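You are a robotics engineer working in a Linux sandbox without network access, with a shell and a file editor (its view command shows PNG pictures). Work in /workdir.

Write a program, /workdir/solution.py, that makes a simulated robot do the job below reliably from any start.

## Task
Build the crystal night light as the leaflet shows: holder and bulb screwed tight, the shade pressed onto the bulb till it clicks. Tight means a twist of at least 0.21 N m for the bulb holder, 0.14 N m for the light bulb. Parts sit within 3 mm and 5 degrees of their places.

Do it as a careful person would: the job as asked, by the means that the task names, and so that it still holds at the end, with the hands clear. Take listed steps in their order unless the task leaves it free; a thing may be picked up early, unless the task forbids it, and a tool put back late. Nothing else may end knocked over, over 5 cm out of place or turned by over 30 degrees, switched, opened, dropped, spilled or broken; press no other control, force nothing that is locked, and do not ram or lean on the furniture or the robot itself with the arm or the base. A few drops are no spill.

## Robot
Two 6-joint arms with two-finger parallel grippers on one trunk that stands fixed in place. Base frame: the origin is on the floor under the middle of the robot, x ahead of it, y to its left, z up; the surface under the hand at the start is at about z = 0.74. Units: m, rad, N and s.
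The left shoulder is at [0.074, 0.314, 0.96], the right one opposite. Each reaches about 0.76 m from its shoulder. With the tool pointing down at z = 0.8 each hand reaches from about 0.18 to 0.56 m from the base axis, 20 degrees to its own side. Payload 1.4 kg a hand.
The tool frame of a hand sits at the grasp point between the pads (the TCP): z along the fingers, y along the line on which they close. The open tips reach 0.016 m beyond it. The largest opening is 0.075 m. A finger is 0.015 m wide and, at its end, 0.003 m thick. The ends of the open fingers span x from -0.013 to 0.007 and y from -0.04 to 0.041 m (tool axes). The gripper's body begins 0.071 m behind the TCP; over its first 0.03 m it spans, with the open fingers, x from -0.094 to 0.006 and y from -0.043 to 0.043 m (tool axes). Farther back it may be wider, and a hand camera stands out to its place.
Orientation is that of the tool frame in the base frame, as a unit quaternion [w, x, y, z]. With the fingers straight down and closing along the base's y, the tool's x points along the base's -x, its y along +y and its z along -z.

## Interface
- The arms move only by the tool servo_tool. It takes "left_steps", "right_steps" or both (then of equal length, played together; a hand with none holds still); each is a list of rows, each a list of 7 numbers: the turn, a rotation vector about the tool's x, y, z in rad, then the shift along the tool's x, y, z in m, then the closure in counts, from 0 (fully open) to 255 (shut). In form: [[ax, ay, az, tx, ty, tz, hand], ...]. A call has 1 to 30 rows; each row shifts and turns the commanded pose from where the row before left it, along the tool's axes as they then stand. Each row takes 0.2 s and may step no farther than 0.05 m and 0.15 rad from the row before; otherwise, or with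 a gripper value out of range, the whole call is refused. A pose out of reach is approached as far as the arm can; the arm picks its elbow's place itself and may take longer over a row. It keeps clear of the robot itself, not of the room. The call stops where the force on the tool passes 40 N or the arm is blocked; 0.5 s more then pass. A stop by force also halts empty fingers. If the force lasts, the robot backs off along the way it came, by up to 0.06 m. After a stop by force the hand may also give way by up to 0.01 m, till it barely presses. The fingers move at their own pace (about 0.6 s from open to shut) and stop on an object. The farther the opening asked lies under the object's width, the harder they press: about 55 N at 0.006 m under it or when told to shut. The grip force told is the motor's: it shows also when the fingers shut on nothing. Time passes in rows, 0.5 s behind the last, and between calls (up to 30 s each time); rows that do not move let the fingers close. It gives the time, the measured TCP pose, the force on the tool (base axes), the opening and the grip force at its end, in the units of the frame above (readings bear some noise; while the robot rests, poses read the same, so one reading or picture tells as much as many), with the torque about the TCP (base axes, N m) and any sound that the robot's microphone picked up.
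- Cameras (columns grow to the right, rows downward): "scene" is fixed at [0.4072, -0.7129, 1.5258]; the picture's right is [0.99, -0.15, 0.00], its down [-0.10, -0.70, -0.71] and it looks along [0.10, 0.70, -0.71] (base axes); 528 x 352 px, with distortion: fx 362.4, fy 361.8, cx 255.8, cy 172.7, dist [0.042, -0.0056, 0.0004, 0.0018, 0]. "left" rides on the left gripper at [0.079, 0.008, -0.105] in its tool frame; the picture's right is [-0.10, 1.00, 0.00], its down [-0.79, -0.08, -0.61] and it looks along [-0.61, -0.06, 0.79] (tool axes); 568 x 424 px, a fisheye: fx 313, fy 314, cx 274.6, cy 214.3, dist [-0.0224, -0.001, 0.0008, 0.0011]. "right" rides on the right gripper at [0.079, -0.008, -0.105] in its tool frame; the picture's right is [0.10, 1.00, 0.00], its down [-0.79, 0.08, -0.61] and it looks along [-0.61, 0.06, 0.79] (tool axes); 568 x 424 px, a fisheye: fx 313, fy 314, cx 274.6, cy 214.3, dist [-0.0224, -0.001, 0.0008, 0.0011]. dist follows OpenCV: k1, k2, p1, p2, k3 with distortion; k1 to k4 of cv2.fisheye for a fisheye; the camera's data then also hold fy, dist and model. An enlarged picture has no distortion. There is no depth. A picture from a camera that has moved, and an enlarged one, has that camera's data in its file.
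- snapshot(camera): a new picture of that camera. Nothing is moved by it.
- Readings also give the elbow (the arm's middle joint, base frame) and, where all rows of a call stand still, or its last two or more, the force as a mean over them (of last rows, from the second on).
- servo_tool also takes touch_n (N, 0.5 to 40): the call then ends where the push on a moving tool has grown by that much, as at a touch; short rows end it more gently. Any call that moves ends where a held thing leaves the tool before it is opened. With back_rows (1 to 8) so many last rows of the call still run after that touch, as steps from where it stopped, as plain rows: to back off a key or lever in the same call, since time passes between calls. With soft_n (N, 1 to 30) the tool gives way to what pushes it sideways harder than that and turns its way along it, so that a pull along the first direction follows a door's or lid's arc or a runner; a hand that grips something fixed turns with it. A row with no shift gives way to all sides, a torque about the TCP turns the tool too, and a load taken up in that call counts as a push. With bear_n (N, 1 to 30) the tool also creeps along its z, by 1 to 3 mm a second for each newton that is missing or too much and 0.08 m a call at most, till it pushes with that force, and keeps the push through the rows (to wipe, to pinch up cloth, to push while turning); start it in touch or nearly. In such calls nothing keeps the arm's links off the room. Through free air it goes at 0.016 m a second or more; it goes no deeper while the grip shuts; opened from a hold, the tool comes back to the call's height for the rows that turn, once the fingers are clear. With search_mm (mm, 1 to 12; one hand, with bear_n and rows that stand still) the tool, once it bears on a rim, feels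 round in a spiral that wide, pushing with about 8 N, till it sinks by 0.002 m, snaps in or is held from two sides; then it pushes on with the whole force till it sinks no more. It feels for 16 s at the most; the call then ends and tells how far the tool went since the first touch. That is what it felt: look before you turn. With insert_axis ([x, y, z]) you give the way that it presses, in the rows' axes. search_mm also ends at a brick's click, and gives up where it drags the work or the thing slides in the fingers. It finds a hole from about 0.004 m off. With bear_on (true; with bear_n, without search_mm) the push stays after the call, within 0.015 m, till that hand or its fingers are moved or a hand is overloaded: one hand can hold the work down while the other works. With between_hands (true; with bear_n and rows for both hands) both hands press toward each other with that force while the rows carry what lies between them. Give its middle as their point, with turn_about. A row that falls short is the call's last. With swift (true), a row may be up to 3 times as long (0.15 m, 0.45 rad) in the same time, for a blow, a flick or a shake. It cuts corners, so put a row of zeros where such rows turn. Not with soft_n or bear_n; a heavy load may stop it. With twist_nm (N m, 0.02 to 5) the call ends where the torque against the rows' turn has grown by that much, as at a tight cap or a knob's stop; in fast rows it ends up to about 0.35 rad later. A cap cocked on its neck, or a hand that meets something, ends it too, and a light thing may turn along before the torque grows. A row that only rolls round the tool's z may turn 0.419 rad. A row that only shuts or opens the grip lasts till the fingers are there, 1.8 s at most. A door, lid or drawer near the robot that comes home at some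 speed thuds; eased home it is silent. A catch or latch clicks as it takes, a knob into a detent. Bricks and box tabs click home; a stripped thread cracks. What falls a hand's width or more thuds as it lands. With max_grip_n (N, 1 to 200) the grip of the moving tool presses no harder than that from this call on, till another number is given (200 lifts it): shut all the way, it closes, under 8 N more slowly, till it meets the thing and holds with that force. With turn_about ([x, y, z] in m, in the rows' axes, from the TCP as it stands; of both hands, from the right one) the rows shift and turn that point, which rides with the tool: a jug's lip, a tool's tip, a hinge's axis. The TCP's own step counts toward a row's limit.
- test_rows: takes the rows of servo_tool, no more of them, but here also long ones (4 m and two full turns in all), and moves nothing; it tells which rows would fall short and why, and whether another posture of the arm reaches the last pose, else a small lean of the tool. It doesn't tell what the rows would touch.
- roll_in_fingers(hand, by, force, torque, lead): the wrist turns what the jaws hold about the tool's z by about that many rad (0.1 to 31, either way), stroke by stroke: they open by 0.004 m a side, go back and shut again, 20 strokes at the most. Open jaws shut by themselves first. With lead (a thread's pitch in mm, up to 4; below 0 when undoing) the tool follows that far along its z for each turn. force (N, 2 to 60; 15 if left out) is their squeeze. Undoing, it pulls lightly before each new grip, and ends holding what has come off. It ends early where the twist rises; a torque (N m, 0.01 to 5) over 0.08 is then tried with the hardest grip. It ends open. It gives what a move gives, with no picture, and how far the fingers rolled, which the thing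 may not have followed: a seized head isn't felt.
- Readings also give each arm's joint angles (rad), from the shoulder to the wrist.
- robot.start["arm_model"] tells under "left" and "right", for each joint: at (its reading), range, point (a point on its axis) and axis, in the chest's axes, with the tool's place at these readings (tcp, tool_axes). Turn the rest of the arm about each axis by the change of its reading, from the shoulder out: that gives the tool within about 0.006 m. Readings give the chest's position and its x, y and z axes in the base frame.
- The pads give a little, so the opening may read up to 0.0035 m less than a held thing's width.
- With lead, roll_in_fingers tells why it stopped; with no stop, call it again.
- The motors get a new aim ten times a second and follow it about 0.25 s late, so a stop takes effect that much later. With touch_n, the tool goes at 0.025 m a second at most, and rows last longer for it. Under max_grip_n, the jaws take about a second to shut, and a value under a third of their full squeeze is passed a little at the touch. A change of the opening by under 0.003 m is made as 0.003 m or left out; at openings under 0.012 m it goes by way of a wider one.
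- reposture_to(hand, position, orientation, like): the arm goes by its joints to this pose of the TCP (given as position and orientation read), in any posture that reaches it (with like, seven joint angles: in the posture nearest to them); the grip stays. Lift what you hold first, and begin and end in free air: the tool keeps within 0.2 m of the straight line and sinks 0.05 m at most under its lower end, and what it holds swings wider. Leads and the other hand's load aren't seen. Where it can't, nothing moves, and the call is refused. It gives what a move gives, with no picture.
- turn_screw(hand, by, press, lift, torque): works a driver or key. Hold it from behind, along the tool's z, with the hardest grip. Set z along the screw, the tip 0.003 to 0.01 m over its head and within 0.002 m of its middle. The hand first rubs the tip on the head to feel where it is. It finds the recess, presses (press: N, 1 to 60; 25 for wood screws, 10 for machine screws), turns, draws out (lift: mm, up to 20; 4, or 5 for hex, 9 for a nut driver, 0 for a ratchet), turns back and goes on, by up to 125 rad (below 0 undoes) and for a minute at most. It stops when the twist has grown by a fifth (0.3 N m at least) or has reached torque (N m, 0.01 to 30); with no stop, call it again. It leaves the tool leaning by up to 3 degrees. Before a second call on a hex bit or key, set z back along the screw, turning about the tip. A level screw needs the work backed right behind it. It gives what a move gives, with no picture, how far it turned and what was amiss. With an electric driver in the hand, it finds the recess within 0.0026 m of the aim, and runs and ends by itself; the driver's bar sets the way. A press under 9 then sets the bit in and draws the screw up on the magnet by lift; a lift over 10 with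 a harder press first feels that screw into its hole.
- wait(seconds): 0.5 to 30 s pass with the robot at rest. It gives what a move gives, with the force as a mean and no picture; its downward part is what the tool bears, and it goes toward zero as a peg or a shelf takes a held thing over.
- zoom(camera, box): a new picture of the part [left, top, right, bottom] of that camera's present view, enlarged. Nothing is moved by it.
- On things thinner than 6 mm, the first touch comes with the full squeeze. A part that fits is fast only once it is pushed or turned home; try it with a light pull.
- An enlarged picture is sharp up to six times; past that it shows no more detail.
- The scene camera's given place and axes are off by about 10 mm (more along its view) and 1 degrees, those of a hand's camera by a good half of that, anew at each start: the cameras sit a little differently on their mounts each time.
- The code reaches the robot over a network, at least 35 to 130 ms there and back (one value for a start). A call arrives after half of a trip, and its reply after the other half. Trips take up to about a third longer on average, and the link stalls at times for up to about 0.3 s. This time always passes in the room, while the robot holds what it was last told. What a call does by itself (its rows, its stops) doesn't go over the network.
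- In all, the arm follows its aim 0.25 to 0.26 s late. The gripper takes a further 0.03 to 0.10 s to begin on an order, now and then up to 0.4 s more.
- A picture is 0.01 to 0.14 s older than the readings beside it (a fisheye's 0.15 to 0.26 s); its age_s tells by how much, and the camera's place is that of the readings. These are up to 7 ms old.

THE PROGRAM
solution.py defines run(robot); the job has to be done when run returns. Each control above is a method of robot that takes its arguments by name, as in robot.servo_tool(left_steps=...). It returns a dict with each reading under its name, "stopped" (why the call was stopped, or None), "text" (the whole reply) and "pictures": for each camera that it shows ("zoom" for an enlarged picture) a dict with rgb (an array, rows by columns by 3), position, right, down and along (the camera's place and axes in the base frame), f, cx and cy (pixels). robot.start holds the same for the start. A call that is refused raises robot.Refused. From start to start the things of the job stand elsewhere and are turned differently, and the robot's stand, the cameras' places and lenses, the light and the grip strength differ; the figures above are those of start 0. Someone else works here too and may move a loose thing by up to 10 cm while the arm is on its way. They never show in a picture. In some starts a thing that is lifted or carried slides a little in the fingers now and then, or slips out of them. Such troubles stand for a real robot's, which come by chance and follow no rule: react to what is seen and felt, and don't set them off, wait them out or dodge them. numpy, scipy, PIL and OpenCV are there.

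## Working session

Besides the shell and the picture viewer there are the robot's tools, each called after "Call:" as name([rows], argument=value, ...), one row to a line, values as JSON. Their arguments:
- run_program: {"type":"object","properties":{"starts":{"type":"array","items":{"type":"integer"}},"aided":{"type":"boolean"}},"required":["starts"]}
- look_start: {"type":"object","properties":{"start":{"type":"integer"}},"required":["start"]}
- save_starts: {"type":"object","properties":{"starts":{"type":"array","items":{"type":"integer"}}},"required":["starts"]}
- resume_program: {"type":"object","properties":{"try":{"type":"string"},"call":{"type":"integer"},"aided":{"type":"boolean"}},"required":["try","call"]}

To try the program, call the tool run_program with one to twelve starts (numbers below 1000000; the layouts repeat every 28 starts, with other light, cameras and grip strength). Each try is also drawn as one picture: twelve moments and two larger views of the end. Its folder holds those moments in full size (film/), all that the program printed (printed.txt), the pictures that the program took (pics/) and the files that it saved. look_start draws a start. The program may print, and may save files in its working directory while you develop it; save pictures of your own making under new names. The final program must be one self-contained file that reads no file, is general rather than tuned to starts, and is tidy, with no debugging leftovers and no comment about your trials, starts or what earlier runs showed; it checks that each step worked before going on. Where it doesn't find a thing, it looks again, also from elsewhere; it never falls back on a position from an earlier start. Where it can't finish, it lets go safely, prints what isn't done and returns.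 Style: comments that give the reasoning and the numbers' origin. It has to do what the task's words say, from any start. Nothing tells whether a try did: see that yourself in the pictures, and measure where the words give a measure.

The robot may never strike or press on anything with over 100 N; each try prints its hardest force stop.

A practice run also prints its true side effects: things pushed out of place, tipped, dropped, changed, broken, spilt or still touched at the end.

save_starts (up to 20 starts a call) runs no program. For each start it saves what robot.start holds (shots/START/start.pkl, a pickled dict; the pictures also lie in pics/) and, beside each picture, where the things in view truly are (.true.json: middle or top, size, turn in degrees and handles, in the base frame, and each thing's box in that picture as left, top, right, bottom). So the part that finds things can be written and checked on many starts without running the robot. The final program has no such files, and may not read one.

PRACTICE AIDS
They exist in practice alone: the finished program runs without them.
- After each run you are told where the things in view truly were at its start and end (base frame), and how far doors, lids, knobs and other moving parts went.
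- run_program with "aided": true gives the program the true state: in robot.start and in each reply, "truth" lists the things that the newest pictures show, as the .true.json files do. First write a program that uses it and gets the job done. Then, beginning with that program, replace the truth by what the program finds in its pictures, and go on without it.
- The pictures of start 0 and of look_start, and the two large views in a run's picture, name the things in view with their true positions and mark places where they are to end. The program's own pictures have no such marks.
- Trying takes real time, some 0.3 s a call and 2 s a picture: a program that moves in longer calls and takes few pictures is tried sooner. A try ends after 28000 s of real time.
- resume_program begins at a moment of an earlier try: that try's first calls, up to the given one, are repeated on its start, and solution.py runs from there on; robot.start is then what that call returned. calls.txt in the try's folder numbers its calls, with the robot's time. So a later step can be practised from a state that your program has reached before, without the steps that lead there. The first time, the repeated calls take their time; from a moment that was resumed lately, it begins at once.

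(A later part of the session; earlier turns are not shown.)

```bash
cd /workdir && cat src/ga_map.py
```

```text
# ----------------------------------------------------------------------------------------------
# The table seen from above: where each part may be, the boards and the table's edge
# ----------------------------------------------------------------------------------------------
CELL = 0.002
GRID = np.stack(np.meshgrid(np.arange(0.15, 0.8, CELL), np.arange(-0.68, 0.68, CELL), [0.0], indexing="ij"), -1)[:, :, 0]


class Looks:
    """How a part shows from above: its radius there and its middle's usual height (m); its colour against the table's, as the
    logarithms of brightness, red over blue and excess of green; how far each of these may be off
    (twice what different light makes of them); the mix of them in which it stands out, and by how
    much at least; and the tilts (degrees) at which it can rest, on the level or over a board's edge."""

    def __init__(self, size, height, colour, bounds, mix, contrast, tilts):
        self.size, self.height, self.colour, self.bounds = size, height, np.array(colour), np.array(bounds)
        self.mix, self.contrast, self.tilts = np.array(mix, np.float32), contrast, tilts


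WARM, DARK, BRIGHT = (0, 1, 3), (-1, 0, 0), (1, 1, 0)
LOOKS = {  # large things first, since a small one's likeness can be found in them
    SHADE: Looks(0.062, 0.055, (-1.0, 0.41, 0.08), (0.7, 0.25, 0.07), WARM, 0.2, (0, 104)),
    FOOT: Looks(0.052, 0.0, (-1.0, 0.54, 0.04), (0.6, 0.25, 0.04), WARM, 0.25, (0,)),
    DISH: Looks(0.034, 0.018, (-1.0, 1.05, 0.26), (0.9, 0.7, 0.18), WARM, 0.5, (0, 18, 150)),
    BULB: Looks(0.022, 0.022, (0.15, 0.05, -0.01), (0.3, 0.17, 0.03), BRIGHT, 0.08, (70,)),
    HOLDER: Looks(0.02, 0.021, (-1.55, 0.03, 0.0), (0.7, 0.28, 0.035), DARK, 0.35, (0, 90, 180)),
    COLLAR: Looks(0.017, 0.012, (-1.1, 0.56, 0.04), (0.7, 0.22, 0.04), WARM, 0.3, (0, 22, 90, 180)),
    SLEEVE: Looks(0.017, 0.022, (-0.8, 0.46, -0.02), (0.8, 0.24, 0.03), WARM, 0.15, (0, 90)),
    BEAD: Looks(0.012, 0.012, (-0.9, 0.85, 0.22), (0.8, 0.45, 0.12), WARM, 0.5, (0, 40, 90)),
    LARGE_BALL: Looks(0.023, 0.026, (-0.45, 0.11, 0.045), (0.6, 0.22, 0.03), WARM, 0.07, (0,)),
    SMALL_BALL: Looks(0.019, 0.022, (-0.45, 0.11, 0.045), (0.6, 0.22, 0.03), WARM, 0.07, (0,)),
}
# The boards' pegs and socket block, which hold nothing: (ahead, left, width, height) from the middle, mm.
STUDS = {"left": [(-75, 70, 9, 10), (-75, -70, 9, 10), (-51, 0, 9, 10), (54, 70, 9, 10), (54, -70, 9, 10), (69, 0, 9, 10)],
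         "right": [(-75, 61, 31, 14), (-75, -51, 9, 10)]}
BOARD_HALF = (0.13, 0.12, BOARD / 2)


def top_view(view, height):
    """The picture's colours laid on the level plane at that height; NaN where it isn't seen."""
    points = GRID + height * UP
    u = view.project(points)
    seen = view.usable(u) & ~view.covered(points) & (unit(view.eye - points)[..., 2] > 0.42)
    seen = cv2.erode(seen.astype(np.uint8), np.ones((7, 7))) > 0
    r, g, b = cv2.split(np.log(cv2.remap(cv2.GaussianBlur(view.rgb, (0, 0), 0.8), u.astype(np.float32), None, cv2.INTER_LINEAR) + 4))
    colours = np.dstack([(r + g + b) / 3, r - b, g - (r + b) / 2])
    # The bare table is the brightest wide surface.
    middle = colours[seen & (np.abs(GRID[..., 0] - 0.42) < 0.2) & (np.abs(GRID[..., 1]) < 0.55)]
    colours -= np.median(middle[middle[:, 0] > np.quantile(middle[:, 0], 0.7)], 0)
    return np.where(seen[..., None], colours, np.nan)


def blanked(top, view, height, things):
    """A top view with those things painted over in the table's colour."""
    mask = np.zeros(view.free.shape, np.uint8)
    for thing in things:
        cv2.fillConvexPoly(mask, cv2.convexHull(np.round(view.project(thing.hull())).astype(np.int32)), 1)
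    hidden = cv2.remap(cv2.dilate(mask, np.ones((3, 3))), view.project(GRID + height * UP).astype(np.float32), None, cv2.INTER_NEAREST)
    return top * (hidden == 0)[..., None]


def smoothed(image, width):
    """Local mean that leaves out NaN; NaN where too little is known."""
    known = np.isfinite(image).astype(np.float32)
    weight = cv2.GaussianBlur(known, (0, 0), width / CELL)
    return np.where(weight > 0.7, cv2.GaussianBlur(np.nan_to_num(image), (0, 0), width / CELL) / (weight + 1e-6), np.nan)


def blobs(shape, top):
    """Places where something of a part's size and colour stands out from all round it, best first."""
    looks = LOOKS[shape]
    signal = top @ looks.mix
    inside, width = np.nan_to_num(smoothed(signal, 0.5 * looks.size), nan=-9), int(looks.size / CELL) * 2 + 1
    inside[GRID[..., 0] < 0.18] = -9  # the robot's own beam reaches 0.171 m ahead
    found = []
    for i, k in np.argwhere((inside == cv2.dilate(inside, np.ones((width, width)))) & (inside > -9)):
        near = np.s_[max(i - width, 0):i + width, max(k - width, 0):k + width]
        out = np.linalg.norm(GRID[near] - GRID[i, k], axis=2) / looks.size + 0 * signal[near]
        disc, ring = out < 0.9, (out > 1.3) & (out < 1.7)
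        if ring.sum() > 20:
            # The part may fill only half the disc, and a neighbour a quarter of the ring.
            colour = np.median(top[near][disc & (signal[near] >= np.median(signal[near][disc]))], 0)
            off = np.abs(colour - looks.colour) / looks.bounds
            if off.max() < 1 and colour @ looks.mix - np.quantile(signal[near][ring], 0.75) > looks.contrast:
                found.append((norm(off), GRID[i, k] + (TABLE + looks.height) * UP))
    return [place for _, place in sorted(found, key=lambda f: f[0])]


def merged(tops):
    """The median of several top views."""
    count = np.isfinite(tops).sum(0, keepdims=True)
    return np.take_along_axis(np.sort(tops, 0), count // 2 * (count > 1), 0)[0]


def find_board(top, side):
    """The board on that side: the rectangle that is most clearly darker and bluer just inside its rim."""
    blue = np.nan_to_num(np.clip(-top[..., 1] - 0.4 * top[..., 0], 0.08, 0.26) - 0.17)
    mine = (np.abs(GRID[..., 1] * MIRROR[side][1] - 0.28) < 0.2) & (np.abs(GRID[..., 0] - 0.44) < 0.18)
    patch = np.stack(np.meshgrid(*[np.arange(-100, 101) * CELL] * 2, [0.0], indexing="ij"), -1)[:, :, 0]

    def best(yaw):
        out = Box([0, 0, 0], BOARD_HALF, turn(UP * yaw)).outside(patch)
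        stamp = (np.clip(-out / CELL, -1, 1) * np.exp(-(out / 0.02) ** 2)).astype(np.float32)
        score = cv2.filter2D(blue, -1, stamp, borderType=cv2.BORDER_CONSTANT) * mine
        return score.max(), score.argmax(), yaw

    rough = max(best(yaw) for yaw in np.arange(-44, 45, 4) * DEG)[2]
    _, cell, yaw = max(best(rough + more) for more in np.arange(-3, 3.1, 0.5) * DEG)
    return Box(GRID.reshape(-1, 3)[cell] + (TABLE + BOARD / 2) * UP, BOARD_HALF, turn(UP * yaw))


def front_edge(top):
    """How far ahead the table begins; before it lies the floor, which is dark and brown."""
    light = (top[..., 0] - top[..., 1])[:, np.abs(GRID[0, :, 1]) < 0.5]
    floor = (light < -0.75).sum(1) >= (light > -0.75).sum(1)
    return GRID[np.argmin(floor), 0, 0]


def find_leaflet(views):
    """The leaflet, as a box with a centimetre to spare.  It is an A3 sheet that leans back by 28 degrees,
    ruled into four by three panels, with a big circle in the last."""
    lean = turn([0, 28 * DEG, 0])
    _, side, slope = lean.T
    lines = np.array([(y * side + z * slope, side) for y in np.linspace(-0.19, 0.19, 8) for z in (0.003, 0.094, 0.182, 0.268)]
                     + [(y * side + z * slope, slope) for y in np.linspace(-0.206, 0.206, 5) for z in np.linspace(0.03, 0.25, 6)]
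                     + [((0.035 * np.cos(a) - 0.152) * side + (0.035 * np.sin(a) + 0.046) * slope, np.cos(a) * slope - np.sin(a) * side)
                        for a in np.arange(12) * 30 * DEG])
    places = np.stack(np.meshgrid(np.arange(0.5, 0.82, 0.008), np.arange(-0.3, 0.3, 0.008), [TABLE]), -1).reshape(-1, 1, 3)

    def best(yaw):
        points, ways = np.moveaxis(lines @ turn(UP * yaw).T, 1, 0)
        score = sum(view.agreement(places + points, ways, 2, 2.0) for view in views)
        return score.max(), score.argmax(), yaw

    _, n, yaw = max(best(yaw) for yaw in np.arange(-27, 28, 3) * DEG)
    axes = turn(UP * yaw) @ lean
    return Box(places[n, 0] + axes @ [0.04, 0, 0.149], [0.05, 0.22, 0.159], axes)


# ----------------------------------------------------------------------------------------------
# Finding things
# ----------------------------------------------------------------------------------------------
# Places to look from, for the left hand: x, y, z of the TCP, heading and lean (degrees).  They are
# over the rod's tip, cover the table's half, and turn each joint both ways for the calibration.
LOOKOUTS = [(0.26, 0.3, 0.99, 0, 0), (0.42, 0.3, 0.98, 0, 5), (0.38, 0.25, 0.98, 70, 0), (0.36, 0.38, 0.98, -80, 0),
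            (0.32, 0.15, 1.0, -45, 12), (0.3, 0.42, 0.98, 25, 5), (0.46, 0.2, 0.99, -10, 20)]
OWN = {"left": [FOOT] + STACK, "right": [FOOT, HOLDER, BULB, SHADE]}  # what lies in front of each arm
# More places for a thing that has got away: far ahead, far out, close to the robot and in the middle.
OUTPOSTS = [(0.5, 0.4, 0.98, 15, 20), (0.32, 0.47, 0.98, 55, 25), (0.24, 0.12, 1.0, -70, 5), (0.42, 0.05, 1.01, -35, 25)]
# Leans and headings aside (degrees) for a close look from above and from the side.
FROM_ABOVE = [(10, 0), (5, -70), (5, 70), (25, 0), (25, -50), (25, 50), (40, 0), (45, -70), (45, 70), (45, -35), (45, 35), (55, 0)]
FROM_THE_SIDE = [(50, 0), (50, -40), (50, 40), (60, 0)]


class Finder(Eyes):
    def __init__(self, robot):
        super().__init__(robot)
        self.views = {}  # each arm's pictures from its lookouts

    def knows(self, shape):
        return shape in self.room.things and self.room.things[shape].score > 0

    def identify(self, view, shape, centre, doubt, step):
        """The best fit of a part near that place, whichever way it rests."""
        if shape is FOOT:  # it carries along what is on its rod
            view.screens = [Thing(s, centre + HEIGHTS[s] * UP, UP) for s in self.lamp[1:]]
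        return self.match(view, shape, centre, tilted(LOOKS[shape].tilts, step), doubt, 0.05 if shape is FOOT else 0.2)

    def in_the_open(self, point, eye, things):
        """Whether a point is neither in nor behind one of those things, the leaflet with its drawings or a wall."""
        sight = np.linspace(point, eye, 80)
        return all(t.distance(sight).min() > 0 for t in things + self.room.walls)

    def confirm(self, arm, rough, least, doubt):
        """Enlarges what may be a part.  If it fits with more than that score, and its size in the picture puts
        it within doubt (m) of the table, the part is taken to be there; gives that fit, or None."""
        shape, things = rough.shape, self.room.things
        view = arm.zoom(rough.centre, 1.3 * shape.size + 0.006)
        fit = self.identify(view, shape, rough.centre, 0.005 + 0.15 * shape.size, 15)
        thing = Thing(shape, fit.centre, UP if shape is FOOT else fit.axis, fit.score)
        thing.mark = Mark(*self.room.rest_height(thing))
        self.show(view, [fit], "new", fit.centre * 1000, angle(fit.axis, UP) / DEG, (fit.centre[2] - thing.mark.height) * 1000, rough.score, least)
        if fit.score < least or abs(fit.centre[2] - thing.mark.height) > doubt:
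            return None
        if shape in things:
            arm.cal.forget(things[shape].mark)
        things[shape] = thing
        arm.cal.note(view, fit, thing.mark)
        if shape is FOOT:
            self.shift_lamp(fit.centre)
        return fit

    def scan(self, arm, shapes, doubt):
        """Takes a picture and looks in it for those parts in turn, each within doubt (m) of its place if it has one."""
        view, height = arm.snapshot(), TABLE + 0.02
        top = top_view(view, height)
        taken = [t for s, t in self.placed().items() if s not in shapes and not (s in self.lamp and FOOT in shapes)]
        for shape in shapes:
            known = self.room.things[shape] if self.knows(shape) else None
            wide, shown, near, others = 0.008 + 0.45 * shape.size, 0.4 if shape is FOOT and self.lamp[1:] else 0.7, [], []
            for place in blobs(shape, blanked(top, view, height, taken)):
                if norm(place - view.eye) < 0.55 and self.in_the_open(place + 0.015 * UP, view.eye, taken):
                    (near if known and norm(flat(known.centre - place)) < doubt + shape.radius / 2 else others).append(place)
            fits = [self.match(view, shape, place, [known.axis], wide) for place in near]
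            best = max((f for f in fits if f.score > 0.5 and f.shown > shown), key=lambda f: f.score, default=None)
            if best:
                arm.cal.note(view, best, known.mark)
                sight = best.centre - view.eye
                known.centre = view.eye + sight * (known.centre[2] - view.eye[2]) / sight[2]
            fits = [self.identify(view, shape, place, wide, 30) for place in others[:5] if not best or known.score < 0.68]
            for rough in sorted((f for f in fits if f.score > 0.42 and f.shown > shown), key=lambda f: -f.score)[:2]:
                # Likenesses fit with up to 0.57, the parts themselves with 0.6 to 0.9.  One elsewhere has to
                # fit better than the first, unless that is gone and may have been moved there.
                moved = known and not best and norm(known.centre - rough.centre) < 0.13
                fit = self.confirm(arm, rough, 0.6 if moved else known.score + 0.03 if known else 0.48 if shape is FOOT else 0.56, doubt)
                if fit:
                    known, best = self.room.things[shape], fit
            view.screens = []
            if best:
                taken.append(Thing(shape, best.centre, best.axis))
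        self.show(view, [Fit(t.shape, t.centre, t.axis) for t in taken], "scan", quiet=True)
        return view

    def comb(self, arm, shape, point):
        """Looks for a part's outline all round a point, since its colour doesn't stand out on or against another."""
        others = [t for s, t in self.placed().items() if not (s in self.lamp and shape is FOOT)]
        for x, y in sorted(product((-1, 0, 1), repeat=2), key=np.linalg.norm):
            place = np.r_[point[:2] + 0.08 * np.array([x, y]), TABLE + LOOKS[shape].height]
            if arm.sees(place, 0.45) and not self.knows(shape):
                view = arm.zoom(place, shape.size + 0.045)
                view.screens = [t for t in others if norm(flat(t.centre - place)) < 0.2]
                rough = self.identify(view, shape, place, 0.045, 25)
                self.show(view, [rough], "comb", rough.centre * 1000)
                if rough.score > 0.5 and rough.shown > 0.5 and self.in_the_open(rough.centre + 0.003 * UP, view.eye, others):
                    self.confirm(arm, rough, 0.6, 0.03)

    def visit(self, arm, p, rot):
        """Takes the hand to a pose to look from, if it can go there with room to spare."""
        q = arm.cal.joints(p, rot)
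        if joint_room(q) < 0.04 or arm.clearance(q) < 0.025:
            return False
        try:
            arm.route(q)
        except Trouble:
            return False
        arm.travel(q, rest=2)
        return True

    def lookouts(self, arm, places, point=None):
        """Takes the hand to each of those lookouts in turn; given a point, to those that face it first."""
        mirror = MIRROR[arm.side]
        poses = [(np.array(place[:3]) * mirror, attitude(place[3] * DEG * mirror[1], place[4] * DEG)) for place in places]
        if point is not None:
            poses.sort(key=lambda pose: angle(pose[1].T @ (point - pose[0]) - arm.cal.eye, CLEAR_SIGHT))
        return (pose for pose in poses if self.visit(arm, *pose))

    def close_looks(self, arm, thing, ways):
        """Takes the camera near to a thing, in each of those ways in turn."""
        for lean, aside in ways:
            rot = attitude(arm.heading(thing.centre) + aside * DEG, lean * DEG)
            if self.visit(arm, thing.centre - rot @ (arm.cal.eye + (0.16 + 2 * thing.shape.size) * CLEAR_SIGHT), rot):
                yield lean, aside

    def calibrate(self, arm):
        places = arm.cal.solve()
        for thing in self.room.things.values():
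            thing.centre = places.get(thing.mark, thing.centre)

    def survey(self, arm):
        """Calibrates the arm and maps its half of the table."""
        views = []
        for _ in self.lookouts(arm, LOOKOUTS):
            if not arm.cal.tips:
                arm.grip(WIDEST)
                self.find_fingertips(arm)
                arm.grip(0)  # shut fingers hide less
                self.calibrate(arm)
            # Errors of 6 degrees misplace a thing by 5 cm at first.
            views.append(self.scan(arm, [s for s in LOOKS if s in OWN[arm.side]], 0.05 if len(views) < 3 else 0.025))
            self.calibrate(arm)
        if not arm.cal.tips or len(arm.cal.sightings) < 6:
            raise Trouble("the %s camera has seen too little to guide its hand" % arm.side)
        for view in views:
            (view.eye, view.axes), view.tool = arm.cal.camera(view.q), arm.cal.tool(view.q)
        top = merged([top_view(view, TABLE + BOARD / 2) for view in views])
        self.room.add_board(find_board(top, arm.side), STUDS[arm.side])
        self.room.front = max(self.room.front, front_edge(top))
        for shape in self.room.things.keys() & OWN[arm.side]:
            thing = self.room.things[shape]
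            thing.mark.height, thing.mark.doubt = self.room.rest_height(thing)
        self.calibrate(arm)
        self.views[arm.side] = views

    def map_table(self):
        """Surveys both halves of the table, and notes what the hands must keep off."""
        for arm in (self.right, self.left):
            if arm.side not in self.views:
                if self.views:
                    arm.other.park()
                self.survey(arm)
        leaflet = find_leaflet(self.views["right"] + self.views["left"])
        self.say("leaflet", leaflet.centre * 1000, np.arctan2(*leaflet.axes[1::-1, 0]) / DEG)
        # The table stands against a wall on the left, which leaves room for the board and the parts round it.
        wall = max(0.58, self.room.boards[1].centre[1] + 0.27)
        self.room.walls += [leaflet, Box([0.4, wall + 0.1, 1], [1, 0.1, 1])]
        for thing in self.room.things.values():
            if leaflet.distance(thing.centre) < -0.005:  # one of its drawings
                thing.score = 0

    def owner(self, shape):
        return self.left if shape in OWN["left"] else self.right

    def neighbours(self, point):
        """The parts that lie loose round a point, the large ones first."""
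        held = [arm.held.thing.shape for arm in (self.left, self.right) if arm.held]
        return [s for s in LOOKS if self.knows(s) and s not in held and (s not in self.lamp or not self.lamp[1:])
                and norm(flat(self.room.things[s].centre - point)) < 0.25]

    def locate(self, shape):
        """Searches the table for a thing whose place isn't known, beginning where it was last."""
        owner, last = self.owner(shape), self.room.things.get(shape)
        point = last and np.r_[last.centre[:2], TABLE]
        self.say("LOCATE", shape.name)
        for arm in (owner, owner.other):
            arm.other.park()
            arm.closure = 255
            for n, _ in enumerate(self.lookouts(arm, LOOKOUTS + OUTPOSTS, point)):
                # A part that has fallen may have pushed others aside.
                self.scan(arm, (self.neighbours(point) if last and shape is not FOOT else []) + [shape], 0.025)
                if last and n in (1, 2, 3):
                    self.comb(arm, shape, point)
                if self.knows(shape):
                    self.truth(shape)
                    return
        raise Trouble("the %s can't be found" % shape.name)

    def look_round(self, arm, centre):
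        """Checks from above that the loose things round a point have stayed put."""
        arm.other.park()
        arm.closure = 255
        if next(self.lookouts(arm, LOOKOUTS, centre), None):
            self.scan(arm, self.neighbours(centre), 0.025)

    def sightings(self, arm, thing):
        """Looks at a part from near, from up to seven sides; gives each picture with the part's fit in it."""
        seen = 0
        for _ in self.close_looks(arm, thing, FROM_ABOVE):
            view = self.close_up(arm, thing.shape, thing.centre, 0.016)
            fit = self.identify(view, thing.shape, thing.centre, 0.016, 5)
            self.show(view, [fit], "inspect", (fit.centre - thing.centre) * 1000, angle(fit.axis, UP) / DEG, angle(fit.axis, thing.axis) / DEG)
            if fit.score > 0.5:
                thing.centre, seen = fit.centre, seen + 1
                yield view, fit
            if not seen:
                raise Lost(thing.shape)
            if seen == 7:
                return

    def inspect_ball(self, arm, ball):
        """Looks at a ball till one direction for its bore beats all that are 20 degrees or more from it."""
        axes, total = np.array(tilted(np.arange(0, 91, 2), 2)), 0
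        for view, fit in self.sightings(arm, ball):
            total = total + bore_scores(view, fit, axes)
            ball.axis = axes[total.argmax()]
            self.say("  margin", total.max() - total[np.abs(axes @ ball.axis) < np.cos(20 * DEG)].max(), angle(ball.axis, UP) / DEG)
            if total.max() - total[np.abs(axes @ ball.axis) < np.cos(20 * DEG)].max() > 0.15:
                break
        if angle(ball.axis, UP) < 9 * DEG:  # so near to upright it would sink onto its flat
            ball.axis = UP

    def inspect(self, arm, thing):
        """Looks at a part till it is plain which way its axis points, and which end is which."""
        shape, looks = thing.shape, []

        def margin(axis):
            """By how much the fits with that axis beat the others, over all looks."""
            total = 0
            for fits in looks:
                along = np.array([f.axis @ axis for f in fits])
                same = (np.abs(along) if GRIPS[shape].either_end else along) > np.cos(20 * DEG)
                scores = np.array([f.score for f in fits])
                total += max(scores[same], default=scores.min()) - max(scores[~same], default=0.45)
            return total

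        for view, fit in self.sightings(arm, thing):
            looks.append([fit, self.match(view, shape, fit.centre, [-fit.axis], 0.004)])
            thing.axis = max(chain(*looks), key=lambda f: margin(f.axis) + 0.01 * f.score).axis
            self.say("  margin", margin(thing.axis), [round(f.score, 2) for f in looks[-1]], angle(thing.axis, UP) / DEG)
            if margin(thing.axis) > 0.08:
                break
        if GRIPS[shape].either_end and thing.axis[2] < 0:
            thing.axis = -thing.axis
        if angle(thing.axis, UP) < 4 * DEG:  # as near as it can be told, it stands flat
            thing.axis = UP
```

```bash
cd /workdir && cat src/i_build.py src/l_job.py src/x2.py
```

```text
# ----------------------------------------------------------------------------------------------
# Placing the foot and stacking the parts on its rod
# ----------------------------------------------------------------------------------------------
def pivot_needed(hold, depth):
    """How far the hand has to lean over so that a rod that deep through the part misses the gripper."""
    for by in np.arange(0, 60, 1) * DEG:
        rod = hold.centre + np.linspace(0, depth, 30)[:, None] * pivoted(hold, by).axis
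        if np.min(np.linalg.norm(rod[:, None] - BODY[:, :3], axis=2) - BODY[:, 3]) > 0.015:
            return by
    return by


class Builder(Hands):
    def __init__(self, robot):
        super().__init__(robot)
        self.missed = []  # headings from which the next part has not gone on

    def leeway(self, spots):
        """The room that the foot would have at those places: to the boards and the table's edge, and to the parts."""
        edges = [b.outside(spots) for b in self.room.boards] + [spots[..., 0] - self.room.front]
        parts = [np.linalg.norm(flat(spots - t.centre), axis=-1) - (s.radius if s is SHADE else s.reach)
                 for s, t in self.room.things.items() if s not in self.lamp]
        return np.min(edges, 0) - FOOT.radius, np.min(parts + [1 + 0 * edges[0]], 0) - FOOT.radius

    def site_cost(self, spots):
        """How badly a place suits the lamp, about 1 for each centimetre.

        From the arms' kinematics: the shade can be pressed with 25 N up to 0.42 m from a first joint,
        the right hand turns far enough up to 0.5 m, and the left gets over the rod up to 0.55 m.
        """
        left, right = self.left.span(spots), self.right.span(spots)
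        edges, parts = self.leeway(spots)
        return (100 * (over_by(np.minimum(left, right), 0.42) + over_by(right, 0.5) + over_by(left, 0.55)
                       + over_by(0.34, np.minimum(left, right)) + over_by(0.3, spots[..., 0]) + over_by(0.015, edges))
                + 40 * (over_by(right, 0.42) + over_by(left, 0.5) + over_by(0.04, parts)) + 300 * over_by(0.0, edges))

    def plan_drag(self, site):
        """An arm, a hold on the rod and a heading with which the foot can be drawn to that site."""
        foot, plans = self.room.things[FOOT], []
        top = HEIGHTS[self.lamp[-1]] + self.lamp[-1].top if self.lamp[1:] else 0
        stops = np.linspace(foot.centre, site, 6)
        # Held higher than 0.1 m, the foot would tip before it slides.
        for arm, height, lean, aside in product((self.right, self.left), (0.07, 0.085, 0.1), (64, 70), range(-60, 61, 15)):
            hold, yaw = hold_at(foot, lean * DEG, height, SEATS[0]), arm.heading(stops[3]) + aside * DEG
            p, rot = upright(hold, stops, yaw)
            q = arm.cal.joints(np.r_[[p[0] - 0.05 * unit(flat(rot[:, 2])) + 0.02 * UP], p, [p[-1] - 0.04 * unit(flat(rot[:, 2]))]], rot)
            if height > top + 0.02 and joint_room(q).min() > 0.12:
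                gap = arm.clearance(q, 0.05, self.lamp).min()
                if gap > 0.01:
                    cost = 30 * height + 150 * over_by(0.025, gap) + 3 * over_by(0.4, joint_room(q).min()) + abs(aside) / 100
                    plans.append((cost, arm, hold, yaw))
        return min(plans, key=lambda plan: plan[0])[1:] if plans else None

    def plan_site(self):
        """A better site that the foot can be drawn to in a straight line, and how; None if there is none."""
        here = self.room.things[FOOT].centre
        x, y = np.meshgrid(np.arange(0.26, 0.52, 0.01), np.arange(-0.24, 0.24, 0.01))
        sites = np.c_[x.ravel(), y.ravel(), [here[2]] * x.size]
        edges, parts = self.leeway(np.linspace(here, sites, 16))
        clear = (edges.min(0) >= min(0.006, edges[0, 0] - 0.001)) & (parts.min(0) >= min(0.012, parts[0, 0] - 0.001))
        cost = np.where(clear, self.site_cost(sites) + 4 * np.linalg.norm(sites - here, axis=1), np.inf)
        for n in np.argsort(cost)[:40:3]:
            if cost[n] < self.site_cost(here) - 1.5:
                plan = self.plan_drag(sites[n])
                if plan:
                    return (sites[n],) + plan
        return None

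    def view_lamp(self, arm):
        """Finds the foot anew from near."""
        foot = self.room.things[FOOT]
        if next(self.close_looks(arm, foot, FROM_ABOVE[3:]), None):
            self.measure(arm, foot, 0.02, 0.45)

    def place_foot(self):
        """Draws the foot by its rod to where both arms can work on the lamp, unless it stands there."""
        for _ in range(3):
            if not self.knows(FOOT):
                self.locate(FOOT)
            plan = self.plan_site()
            if not plan:
                return
            site, arm, hold, yaw = plan
            foot, height = hold.thing, (SEATS[0] - hold.centre) @ hold.axis
            self.say("=== drag", arm.side, foot.centre * 1000, site * 1000, height, lean_of(hold.axis) / DEG, self.site_cost(foot.centre), self.site_cost(site))
            arm.other.park()
            self.view_lamp(arm)
            p, rot = upright(hold, foot.centre, yaw)
            back = -unit(flat(rot[:, 2]))
            arm.closure = closure_for(0.05)
            arm.travel(arm.reach(p + 0.05 * back + 0.02 * UP, rot), rest=2)
            view = self.close_up(arm, SHAFT, foot.centre + (height + 0.01) * UP, 0.015)
            fit = self.match(view, SHAFT, foot.centre + (height + 0.01) * UP, [UP], 0.012, 0.02)
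            self.show(view, [fit], "shaft", (fit.centre - foot.centre) * 1000)
            if fit.score < 0.6:
                raise Lost(FOOT)
            arm.line(*upright(hold, foot.centre, yaw), 0.015)
            arm.grip(0, 40)
            self.say("  rod gripped", arm.opening)
            if abs(arm.opening - 0.009) > 0.0035:
                raise Lost(FOOT)
            # The soft arm trails by a centimetre or two under the foot's friction, so it aims that far ahead.
            ahead = np.zeros(3)
            for stop in list(np.linspace(foot.centre, site, 2 + int(norm(site - foot.centre) / 0.04))[1:]) + [site]:
                arm.line(*upright(hold, stop + ahead, yaw), 0.01)
                p, rot = arm.pose()
                self.shift_lamp(p + rot @ SEATS[0])
                ahead += np.clip(0.8 * flat(stop - foot.centre), -0.015, 0.015)
                self.say("  dragged", (p + rot @ SEATS[0] - stop - height * UP) * 1000, ahead * 1000)
                self.truth(FOOT)
            arm.relax()
            arm.grip(0.05)
            arm.back_off(0.04 * back + 0.01 * UP)
            self.view_lamp(arm)
            self.truth(FOOT)

    def way_down(self, hold):
        """The cost of taking a part down the rod in that hold, the best heading for it, and how far
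        over its seat it must be let go so that the hand stays clear of what lies around."""
        arm, shape, foot = self.left, hold.thing.shape, self.room.things[FOOT].centre
        if abs(lean_of(hold.axis) - np.mean(GRIPS[shape].leans)) > np.ptp(GRIPS[shape].leans) / 2 + 0.1:
            return np.inf, 0, 0
        late = pivoted(hold, pivot_needed(hold, ROD_TOP - HEIGHTS[shape]))
        gaps, best = np.array([0.002, 0.012, 0.022, 0.035, 0.06]), (np.inf, 0, 0)
        for yaw in arm.heading(foot) + np.arange(-70, 71, 10) * DEG:
            top = arm.cal.joints(*upright(hold, foot + (ROD_TOP + 0.025 - shape.bottom) * UP, yaw))
            p, rot = upright(late, foot + HEIGHTS[shape] * UP, yaw)
            p = p + gaps[:, None] * UP
            q = arm.cal.joints(np.array([p, p - (shape.radius + 0.022) * unit(flat(rot[:, 2])) + 0.012 * UP]), rot)
            room = min(joint_room(top), joint_room(q).min())
            if room > 0.06:
                clear = arm.clearance(q, GRIPS[shape].opening, self.lamp + [shape], load=False).min(0)
                cost = np.where(clear > 0.005, 40 * gaps + 50 * over_by(0.02, clear), np.inf)
                cost += 4 * over_by(0.35, room) + 0.5 * abs(yaw - arm.heading(foot)) + abs(lean_of(hold.axis) - 42 * DEG)
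                cost += sum(abs(yaw - failed) < 25 * DEG for failed in self.missed)  # from elsewhere the rod may show better
                best = min(best, (cost.min(), yaw, gaps[cost.argmin()]))
        return best

    def thread(self):
        """Slips the part in the left hand over the rod and guides it down to its seat."""
        arm, hold = self.left, self.left.held
        shape = hold.thing.shape
        cost, yaw, gap = self.way_down(hold)
        self.say("way", cost, (yaw - arm.heading(self.room.things[FOOT].centre)) / DEG, gap)
        if not np.isfinite(cost):
            raise Trouble("the %s sits badly in the fingers" % shape.name)
        tip = np.r_[self.room.things[FOOT].centre[:2], self.rod_tip[2]]
        self.missed.append(yaw)

        def over(height):
            """The pose that holds the part's lower end at that height over the rod's tip."""
            return upright(hold, tip + (height - shape.bottom) * UP, yaw)

        arm.travel(arm.reach(*over(0.025)), rest=2)
        for height, doubt, level in ((0.012, 0.014, 0.0015), (0.009, 0.003, 0.0008)):
            self.check_hold(arm, min(doubt, 0.005))
            tip = self.find_rod(arm, tip, doubt)
            if doubt > 0.01:
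                arm.line(*over(0.014), 0.012)
            n = arm.nudges
            self.say("  step", height, arm.poise(*over(0), hold.end(), height, level), arm.nudges - n, (arm.pose()[0] + arm.pose()[1] @ hold.end() - tip) * 1000)
        miss = arm.sink(*over(-0.011), hold.end())
        self.say("  down", miss * 1000)
        self.truth(shape, FOOT)
        # A part that has missed the tip slides off it, holds the hand back or gives way in the fingers.
        if norm(miss[:2]) > 0.005 or over_by(miss[2], 0) + self.check_hold(arm, 0.003) > 0.006:
            arm.back_off(0.035 * UP, 0.012)
            raise Trouble("the %s has not gone onto the rod" % shape.name)
        self.rod_tip, self.missed = tip, []
        seat = HEIGHTS[shape] + gap - ROD_TOP + shape.bottom
        try:
            by = pivot_needed(hold, ROD_TOP - HEIGHTS[shape])
            if by:
                # With a light grip the hand can lean over, while the rod keeps the part upright.
                height = max(seat, shape.bottom - 0.05)
                arm.line(*over(height), 0.008)
                arm.grip(0, 6)
                hold.axis = pivoted(hold, by).axis
                arm.line(*over(height), 0.02, hold.centre, swing_step=0.05)
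                self.say("  pivot", by / DEG, (arm.pose()[0] - over(height)[0]) * 1000, arm.opening)
            arm.line(*over(seat), 0.012)
            self.say("  seat", (arm.pose()[0] - over(seat)[0]) * 1000, arm.opening)
        finally:
            arm.held = None
            hold.thing.centre, hold.thing.axis, hold.thing.score = tip + (HEIGHTS[shape] - ROD_TOP) * UP, UP, 0
            arm.grip(GRIPS[shape].opening)
            arm.back_off(0.012 * UP - (shape.radius + 0.022) * unit(flat(arm.pose()[1][:, 2])))
        self.truth(shape, FOOT)
        if not self.seen_on_lamp(arm, shape):
            raise Lost(shape)

    def seen_on_lamp(self, arm, shape, raised=0.0):
        """Tells whether a part that was last at the lamp sits on it, about raised (m) over its final
        height.  If so, it counts as part of the lamp from now on."""
        foot, thing = self.room.things[FOOT].centre, self.room.things.get(shape)
        if not thing or norm(flat(thing.centre - foot)) > 0.03:
            return False
        place = np.r_[foot[:2], TABLE + HEIGHTS[shape] + raised]
        for _ in chain([None] * bool(arm.sees(place)), self.close_looks(arm, Thing(shape, place, UP), FROM_THE_SIDE)):
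            view = self.close_up(arm, shape, place, 0.012)
            fit = self.match(view, shape, place, [UP], 0.012, 0.03)
            self.show(view, [fit], "on lamp", (fit.centre - place) * 1000)
            # So far over the table the calibration leaves heights unsure by up to a centimetre.
            if fit.score > 0.5 and fit.shown > 0.35 and abs(fit.centre[2] - place[2]) < 0.01:
                self.room.things[shape] = Thing(shape, fit.centre, UP)
                self.lamp.append(shape)
                self.shift_lamp(fit.centre)
                return True
        return False

    def stack(self, shape):
        """Puts the next part on the rod."""
        if not self.knows(FOOT):
            self.locate(FOOT)
        if self.knows(shape) or not self.seen_on_lamp(self.left, shape):
            if not self.left.held:
                self.place_foot()
            self.fetch(self.left, shape, lambda hold: self.way_down(hold)[0])
            self.right.park()
            self.thread()


# ----------------------------------------------------------------------------------------------
# The whole job
# ----------------------------------------------------------------------------------------------
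class Job(Shader):
    def recover(self, trouble):
        """After a step has gone wrong: a lost thing's place is given up, and the hands back off, empty ones opened."""
        if isinstance(trouble, Lost) and trouble.shape in self.room.things:
            self.room.things[trouble.shape].score = 0
        self.release_lamp()
        for arm in (self.left, self.right):
            if arm.clearance(arm.q) < 0.015:
                arm.relax()
                if not arm.held:
                    arm.grip(min(WIDEST, arm.opening + 0.02))
                arm.back_off(0.04 * UP if arm.held else 0.01 * UP - 0.025 * arm.pose()[1][:, 2], 0.012)

    def attempt(self, step, *arguments):
        """Runs a step till it has worked; gives None, or what went wrong in the end."""
        trouble = None
        for n in range(7):
            try:
                if trouble:
                    last, trouble = trouble, None
                    self.recover(last)
                    if n == 4 or n % 2 == 0 and not isinstance(last, Lost):  # it may be the hold that is at fault
                        self.empty_hands()
                step(*arguments)
                return None
            except (Trouble, self.robot.Refused) as error:
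                self.say("TROUBLE", error)
                trouble = error
        return trouble

    def empty_hands(self):
        for arm in (self.left, self.right):
            if arm.held:
                self.set_aside(arm)

    def clear_hands(self):
        self.recover(None)
        self.empty_hands()
        for arm in (self.left, self.right):
            arm.park()

    def build(self):
        steps = [("find the parts", self.map_table)]
        steps += [("put the %s on the rod" % shape.name, self.stack, shape) for shape in STACK]
        steps += [("screw the %s tight" % shape.name, self.screw_in, shape) for shape in THREADS]
        steps += [("press the shade on", self.fit_shade)]
        for n, (_, *step) in enumerate(steps):
            self.checkpoint(n)
            trouble = self.attempt(*step)
            if trouble:
                print("Stopped, because %s. Not done: %s." % (trouble, "; ".join(name for name, *_ in steps[n:])))
                break
        trouble = self.attempt(self.clear_hands)
        if trouble:
            print("The hands are not clear, because %s." % trouble)


# ---- development harness ----
import pickle,time,traceback,io
np.set_printoptions(precision=1,suppress=True,linewidth=200)
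F=open('log.txt','w');DATA=open('data.pkl','wb');MOVES=[];COUNT=[0,0]
SH={s.name:s for s in LOOKS}
def fmt(w): return '%.4g'%w if isinstance(w,(float,np.floating)) else str(w)
class Counted:
    def __init__(s,r): s.r=r;s.start=r.start;s.Refused=r.Refused;s.last=r.start;s.seen={};s.drop=None
    def __getattr__(s,k):
        f=getattr(s.r,k)
        def g(**a):
            COUNT[0]+=1
            if k=='servo_tool' and s.drop is not None:
                key=[x for x in a if x.endswith('_steps')][0];side=key[:-6];rows=a[key]
                if s.drop<len(rows):
                    n,s.drop=s.drop,None;w=closure_for(s.last[side+'_gripper_width']+.007)
                    r=f(**{key:rows[:n]+[x[:6]+[w] for x in (rows[n:]+[[0.0]*7]*2)[:2]]});print('  FORCED DROP at',r[side+'_position'],file=F,flush=True)
                    r=f(**{key:[[0.0]*6+[255]]});r=s.r.reposture_to(hand=side,position=list(r[side+'_position']),orientation=list(r[side+'_orientation']),like=list(r[side+'_joint angles']))
                    r['stopped']='the held thing left the tool';s.last=r;return r
                s.drop-=len(rows)
            r=f(**a)
            if 'time' in r: s.last=r
            if r.get('truth'): s.seen=r['truth']
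            return r
        return g
class P(pickle.Pickler):
    def persistent_id(s,o): return o.name if isinstance(o,Shape) else 'robot' if isinstance(o,Counted) else 'big' if isinstance(o,np.ndarray) and o.size>50000 else None
class Dev(Job):
    first=0
    def say(s,*w): print('%.0f'%s.robot.last['time'],*map(fmt,w),file=F,flush=True)
    def truth(s,*shapes):
        T=[t for t in s.robot.seen if SH.get(t['name']) in shapes]
        if T: s.say('   TRUTH',*['%s %s t%d y%d;'%(t['name'][-6:],np.round(np.array(t['centre'])*1000).astype(int),t['tilt'],t['yaw']) for t in T])
    def show(s,v,fits,*w,quiet=False):
        n=COUNT[1];COUNT[1]+=1;quiet or s.say('#%d'%n,*[f.shape.name[-6:]+' %.2f/%.2f'%(f.score,f.shown) for f in fits[:3]],*w)
        im=np.clip(v.rgb,0,255).astype(np.uint8).copy()
        pickle.dump((n,w[0] if w else '',cv2.imencode('.jpg',im,[1,97])[1],dict(f=v.f,c=v.c,k=v.k,eye=v.eye,axes=v.axes,q=v.q,tool=v.tool,opening=v.opening,screens=[(t.shape.name,t.centre,t.axis) for t in v.screens]),[(f.shape.name,f.centre,f.axis,f.score) for f in fits]),DATA);DATA.flush()
        for f,col in zip(fits,[(255,0,0),(0,255,0),(0,255,255),(255,0,255)]*9):
            for p in v.lines(f.shape,f.centre,f.axis,7/v.scale(f.centre))[3]:
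                if np.abs(p).max()<5000: cv2.circle(im,tuple(int(x) for x in np.round(p*16)),14,col,-1,cv2.LINE_AA,4)
        cv2.putText(im,'%d %s %s'%(n,w[0] if w else '',' '.join('%.2f'%f.score for f in fits[:3])),(5,24),0,.8,(255,255,0),2,cv2.LINE_AA)
        cv2.imwrite('d%03d.jpg'%n,im[...,::-1],[1,80])
    def peek(s,arm,tag,c=None,r=.06): s.show(arm.snapshot() if c is None else arm.zoom(c,r),[],tag)
    def checkpoint(s,n):
        s.say('##### STEP',n,'call',COUNT[0],'cpu %.0f'%time.process_time())
        try:
            with open('state%s.pkl'%n,'wb') as f: P(f).dump({k:v for k,v in s.__dict__.items()})
        except Exception as e: s.say('PICKLE',e)
    def attempt(s,step,*a):
        s.skip=getattr(s,'skip',0)-1
        return None if s.skip>=0 else super().attempt(step,*a)
    def restore(s,path,skip=0):
        robot=s.robot
        class U(pickle.Unpickler):
            def persistent_load(u,k): return robot if k=='robot' else SH.get(k)
            def find_class(u,m,k): return globals()[k] if k in globals() and 'numpy' not in m else super().find_class(m,k)
        s.__dict__.update(U(open('/workdir/runs/'+path+'.pkl','rb')).load());s.skip=skip;r=robot.start
        for a in (s.left,s.right):
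            k=a.side+'_';q=a.q;a.read(robot.reposture_to(hand=a.side,position=list(r[k+'position']),orientation=list(r[k+'orientation']),like=list(r[k+'joint angles'])));a.command=np.delete(r[k+'joint angles'],2);s.say('resync',(a.q-q)*1000)
_send=Arm.send
def send(s,commands,rest=1,**o):
    q0,c0=s.q,s.command
    try: ok=False;ok=_send(s,commands,rest,**o)
    finally:
        MOVES.append(dict(side=s.side,t=s.reply['time'],q0=q0,c0=c0,q=s.q,c=s.command,n=len(commands),rest=rest,ok=ok,held=s.held is not None,F=s.reply[s.side+'_contact_force'],T=s.reply[s.side+'_torque']))
        if not ok and 'twist' not in str(s.reply['stopped']): print('  STOP',s.reply['stopped'] or [k+':'+str(v)[:200] for k,v in s.reply.items() if 'reach' in k],file=F,flush=True)
        if s.reply.get('heard'): print('  HEARD',s.reply['heard'],file=F,flush=True)
    return ok
Arm.send=send
import sys as _sys,types as _types
def _register():
    _m=_types.ModuleType('devsol');_sys.modules['devsol']=_m
    for _k,_v in list(globals().items()):
        if isinstance(_v,type) and _v.__module__==__name__: _v.__module__='devsol';setattr(_m,_k,_v)
def run(robot):
    _register()
    if 'left' not in robot.start.get('pictures',{}): robot.start['pictures']={k:robot.snapshot(camera=k)['pictures'][k] for k in ('left','right')}
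    j=Dev(Counted(robot))
    try: experiment(j)
    except Exception: print(traceback.format_exc()[-1800:],file=F,flush=True);print('CRASH')
    j.say('END',[s.name[-6:] for s in j.lamp],'cpu %.0f'%time.process_time())
    pickle.dump(MOVES,open('moves.pkl','wb'))
```

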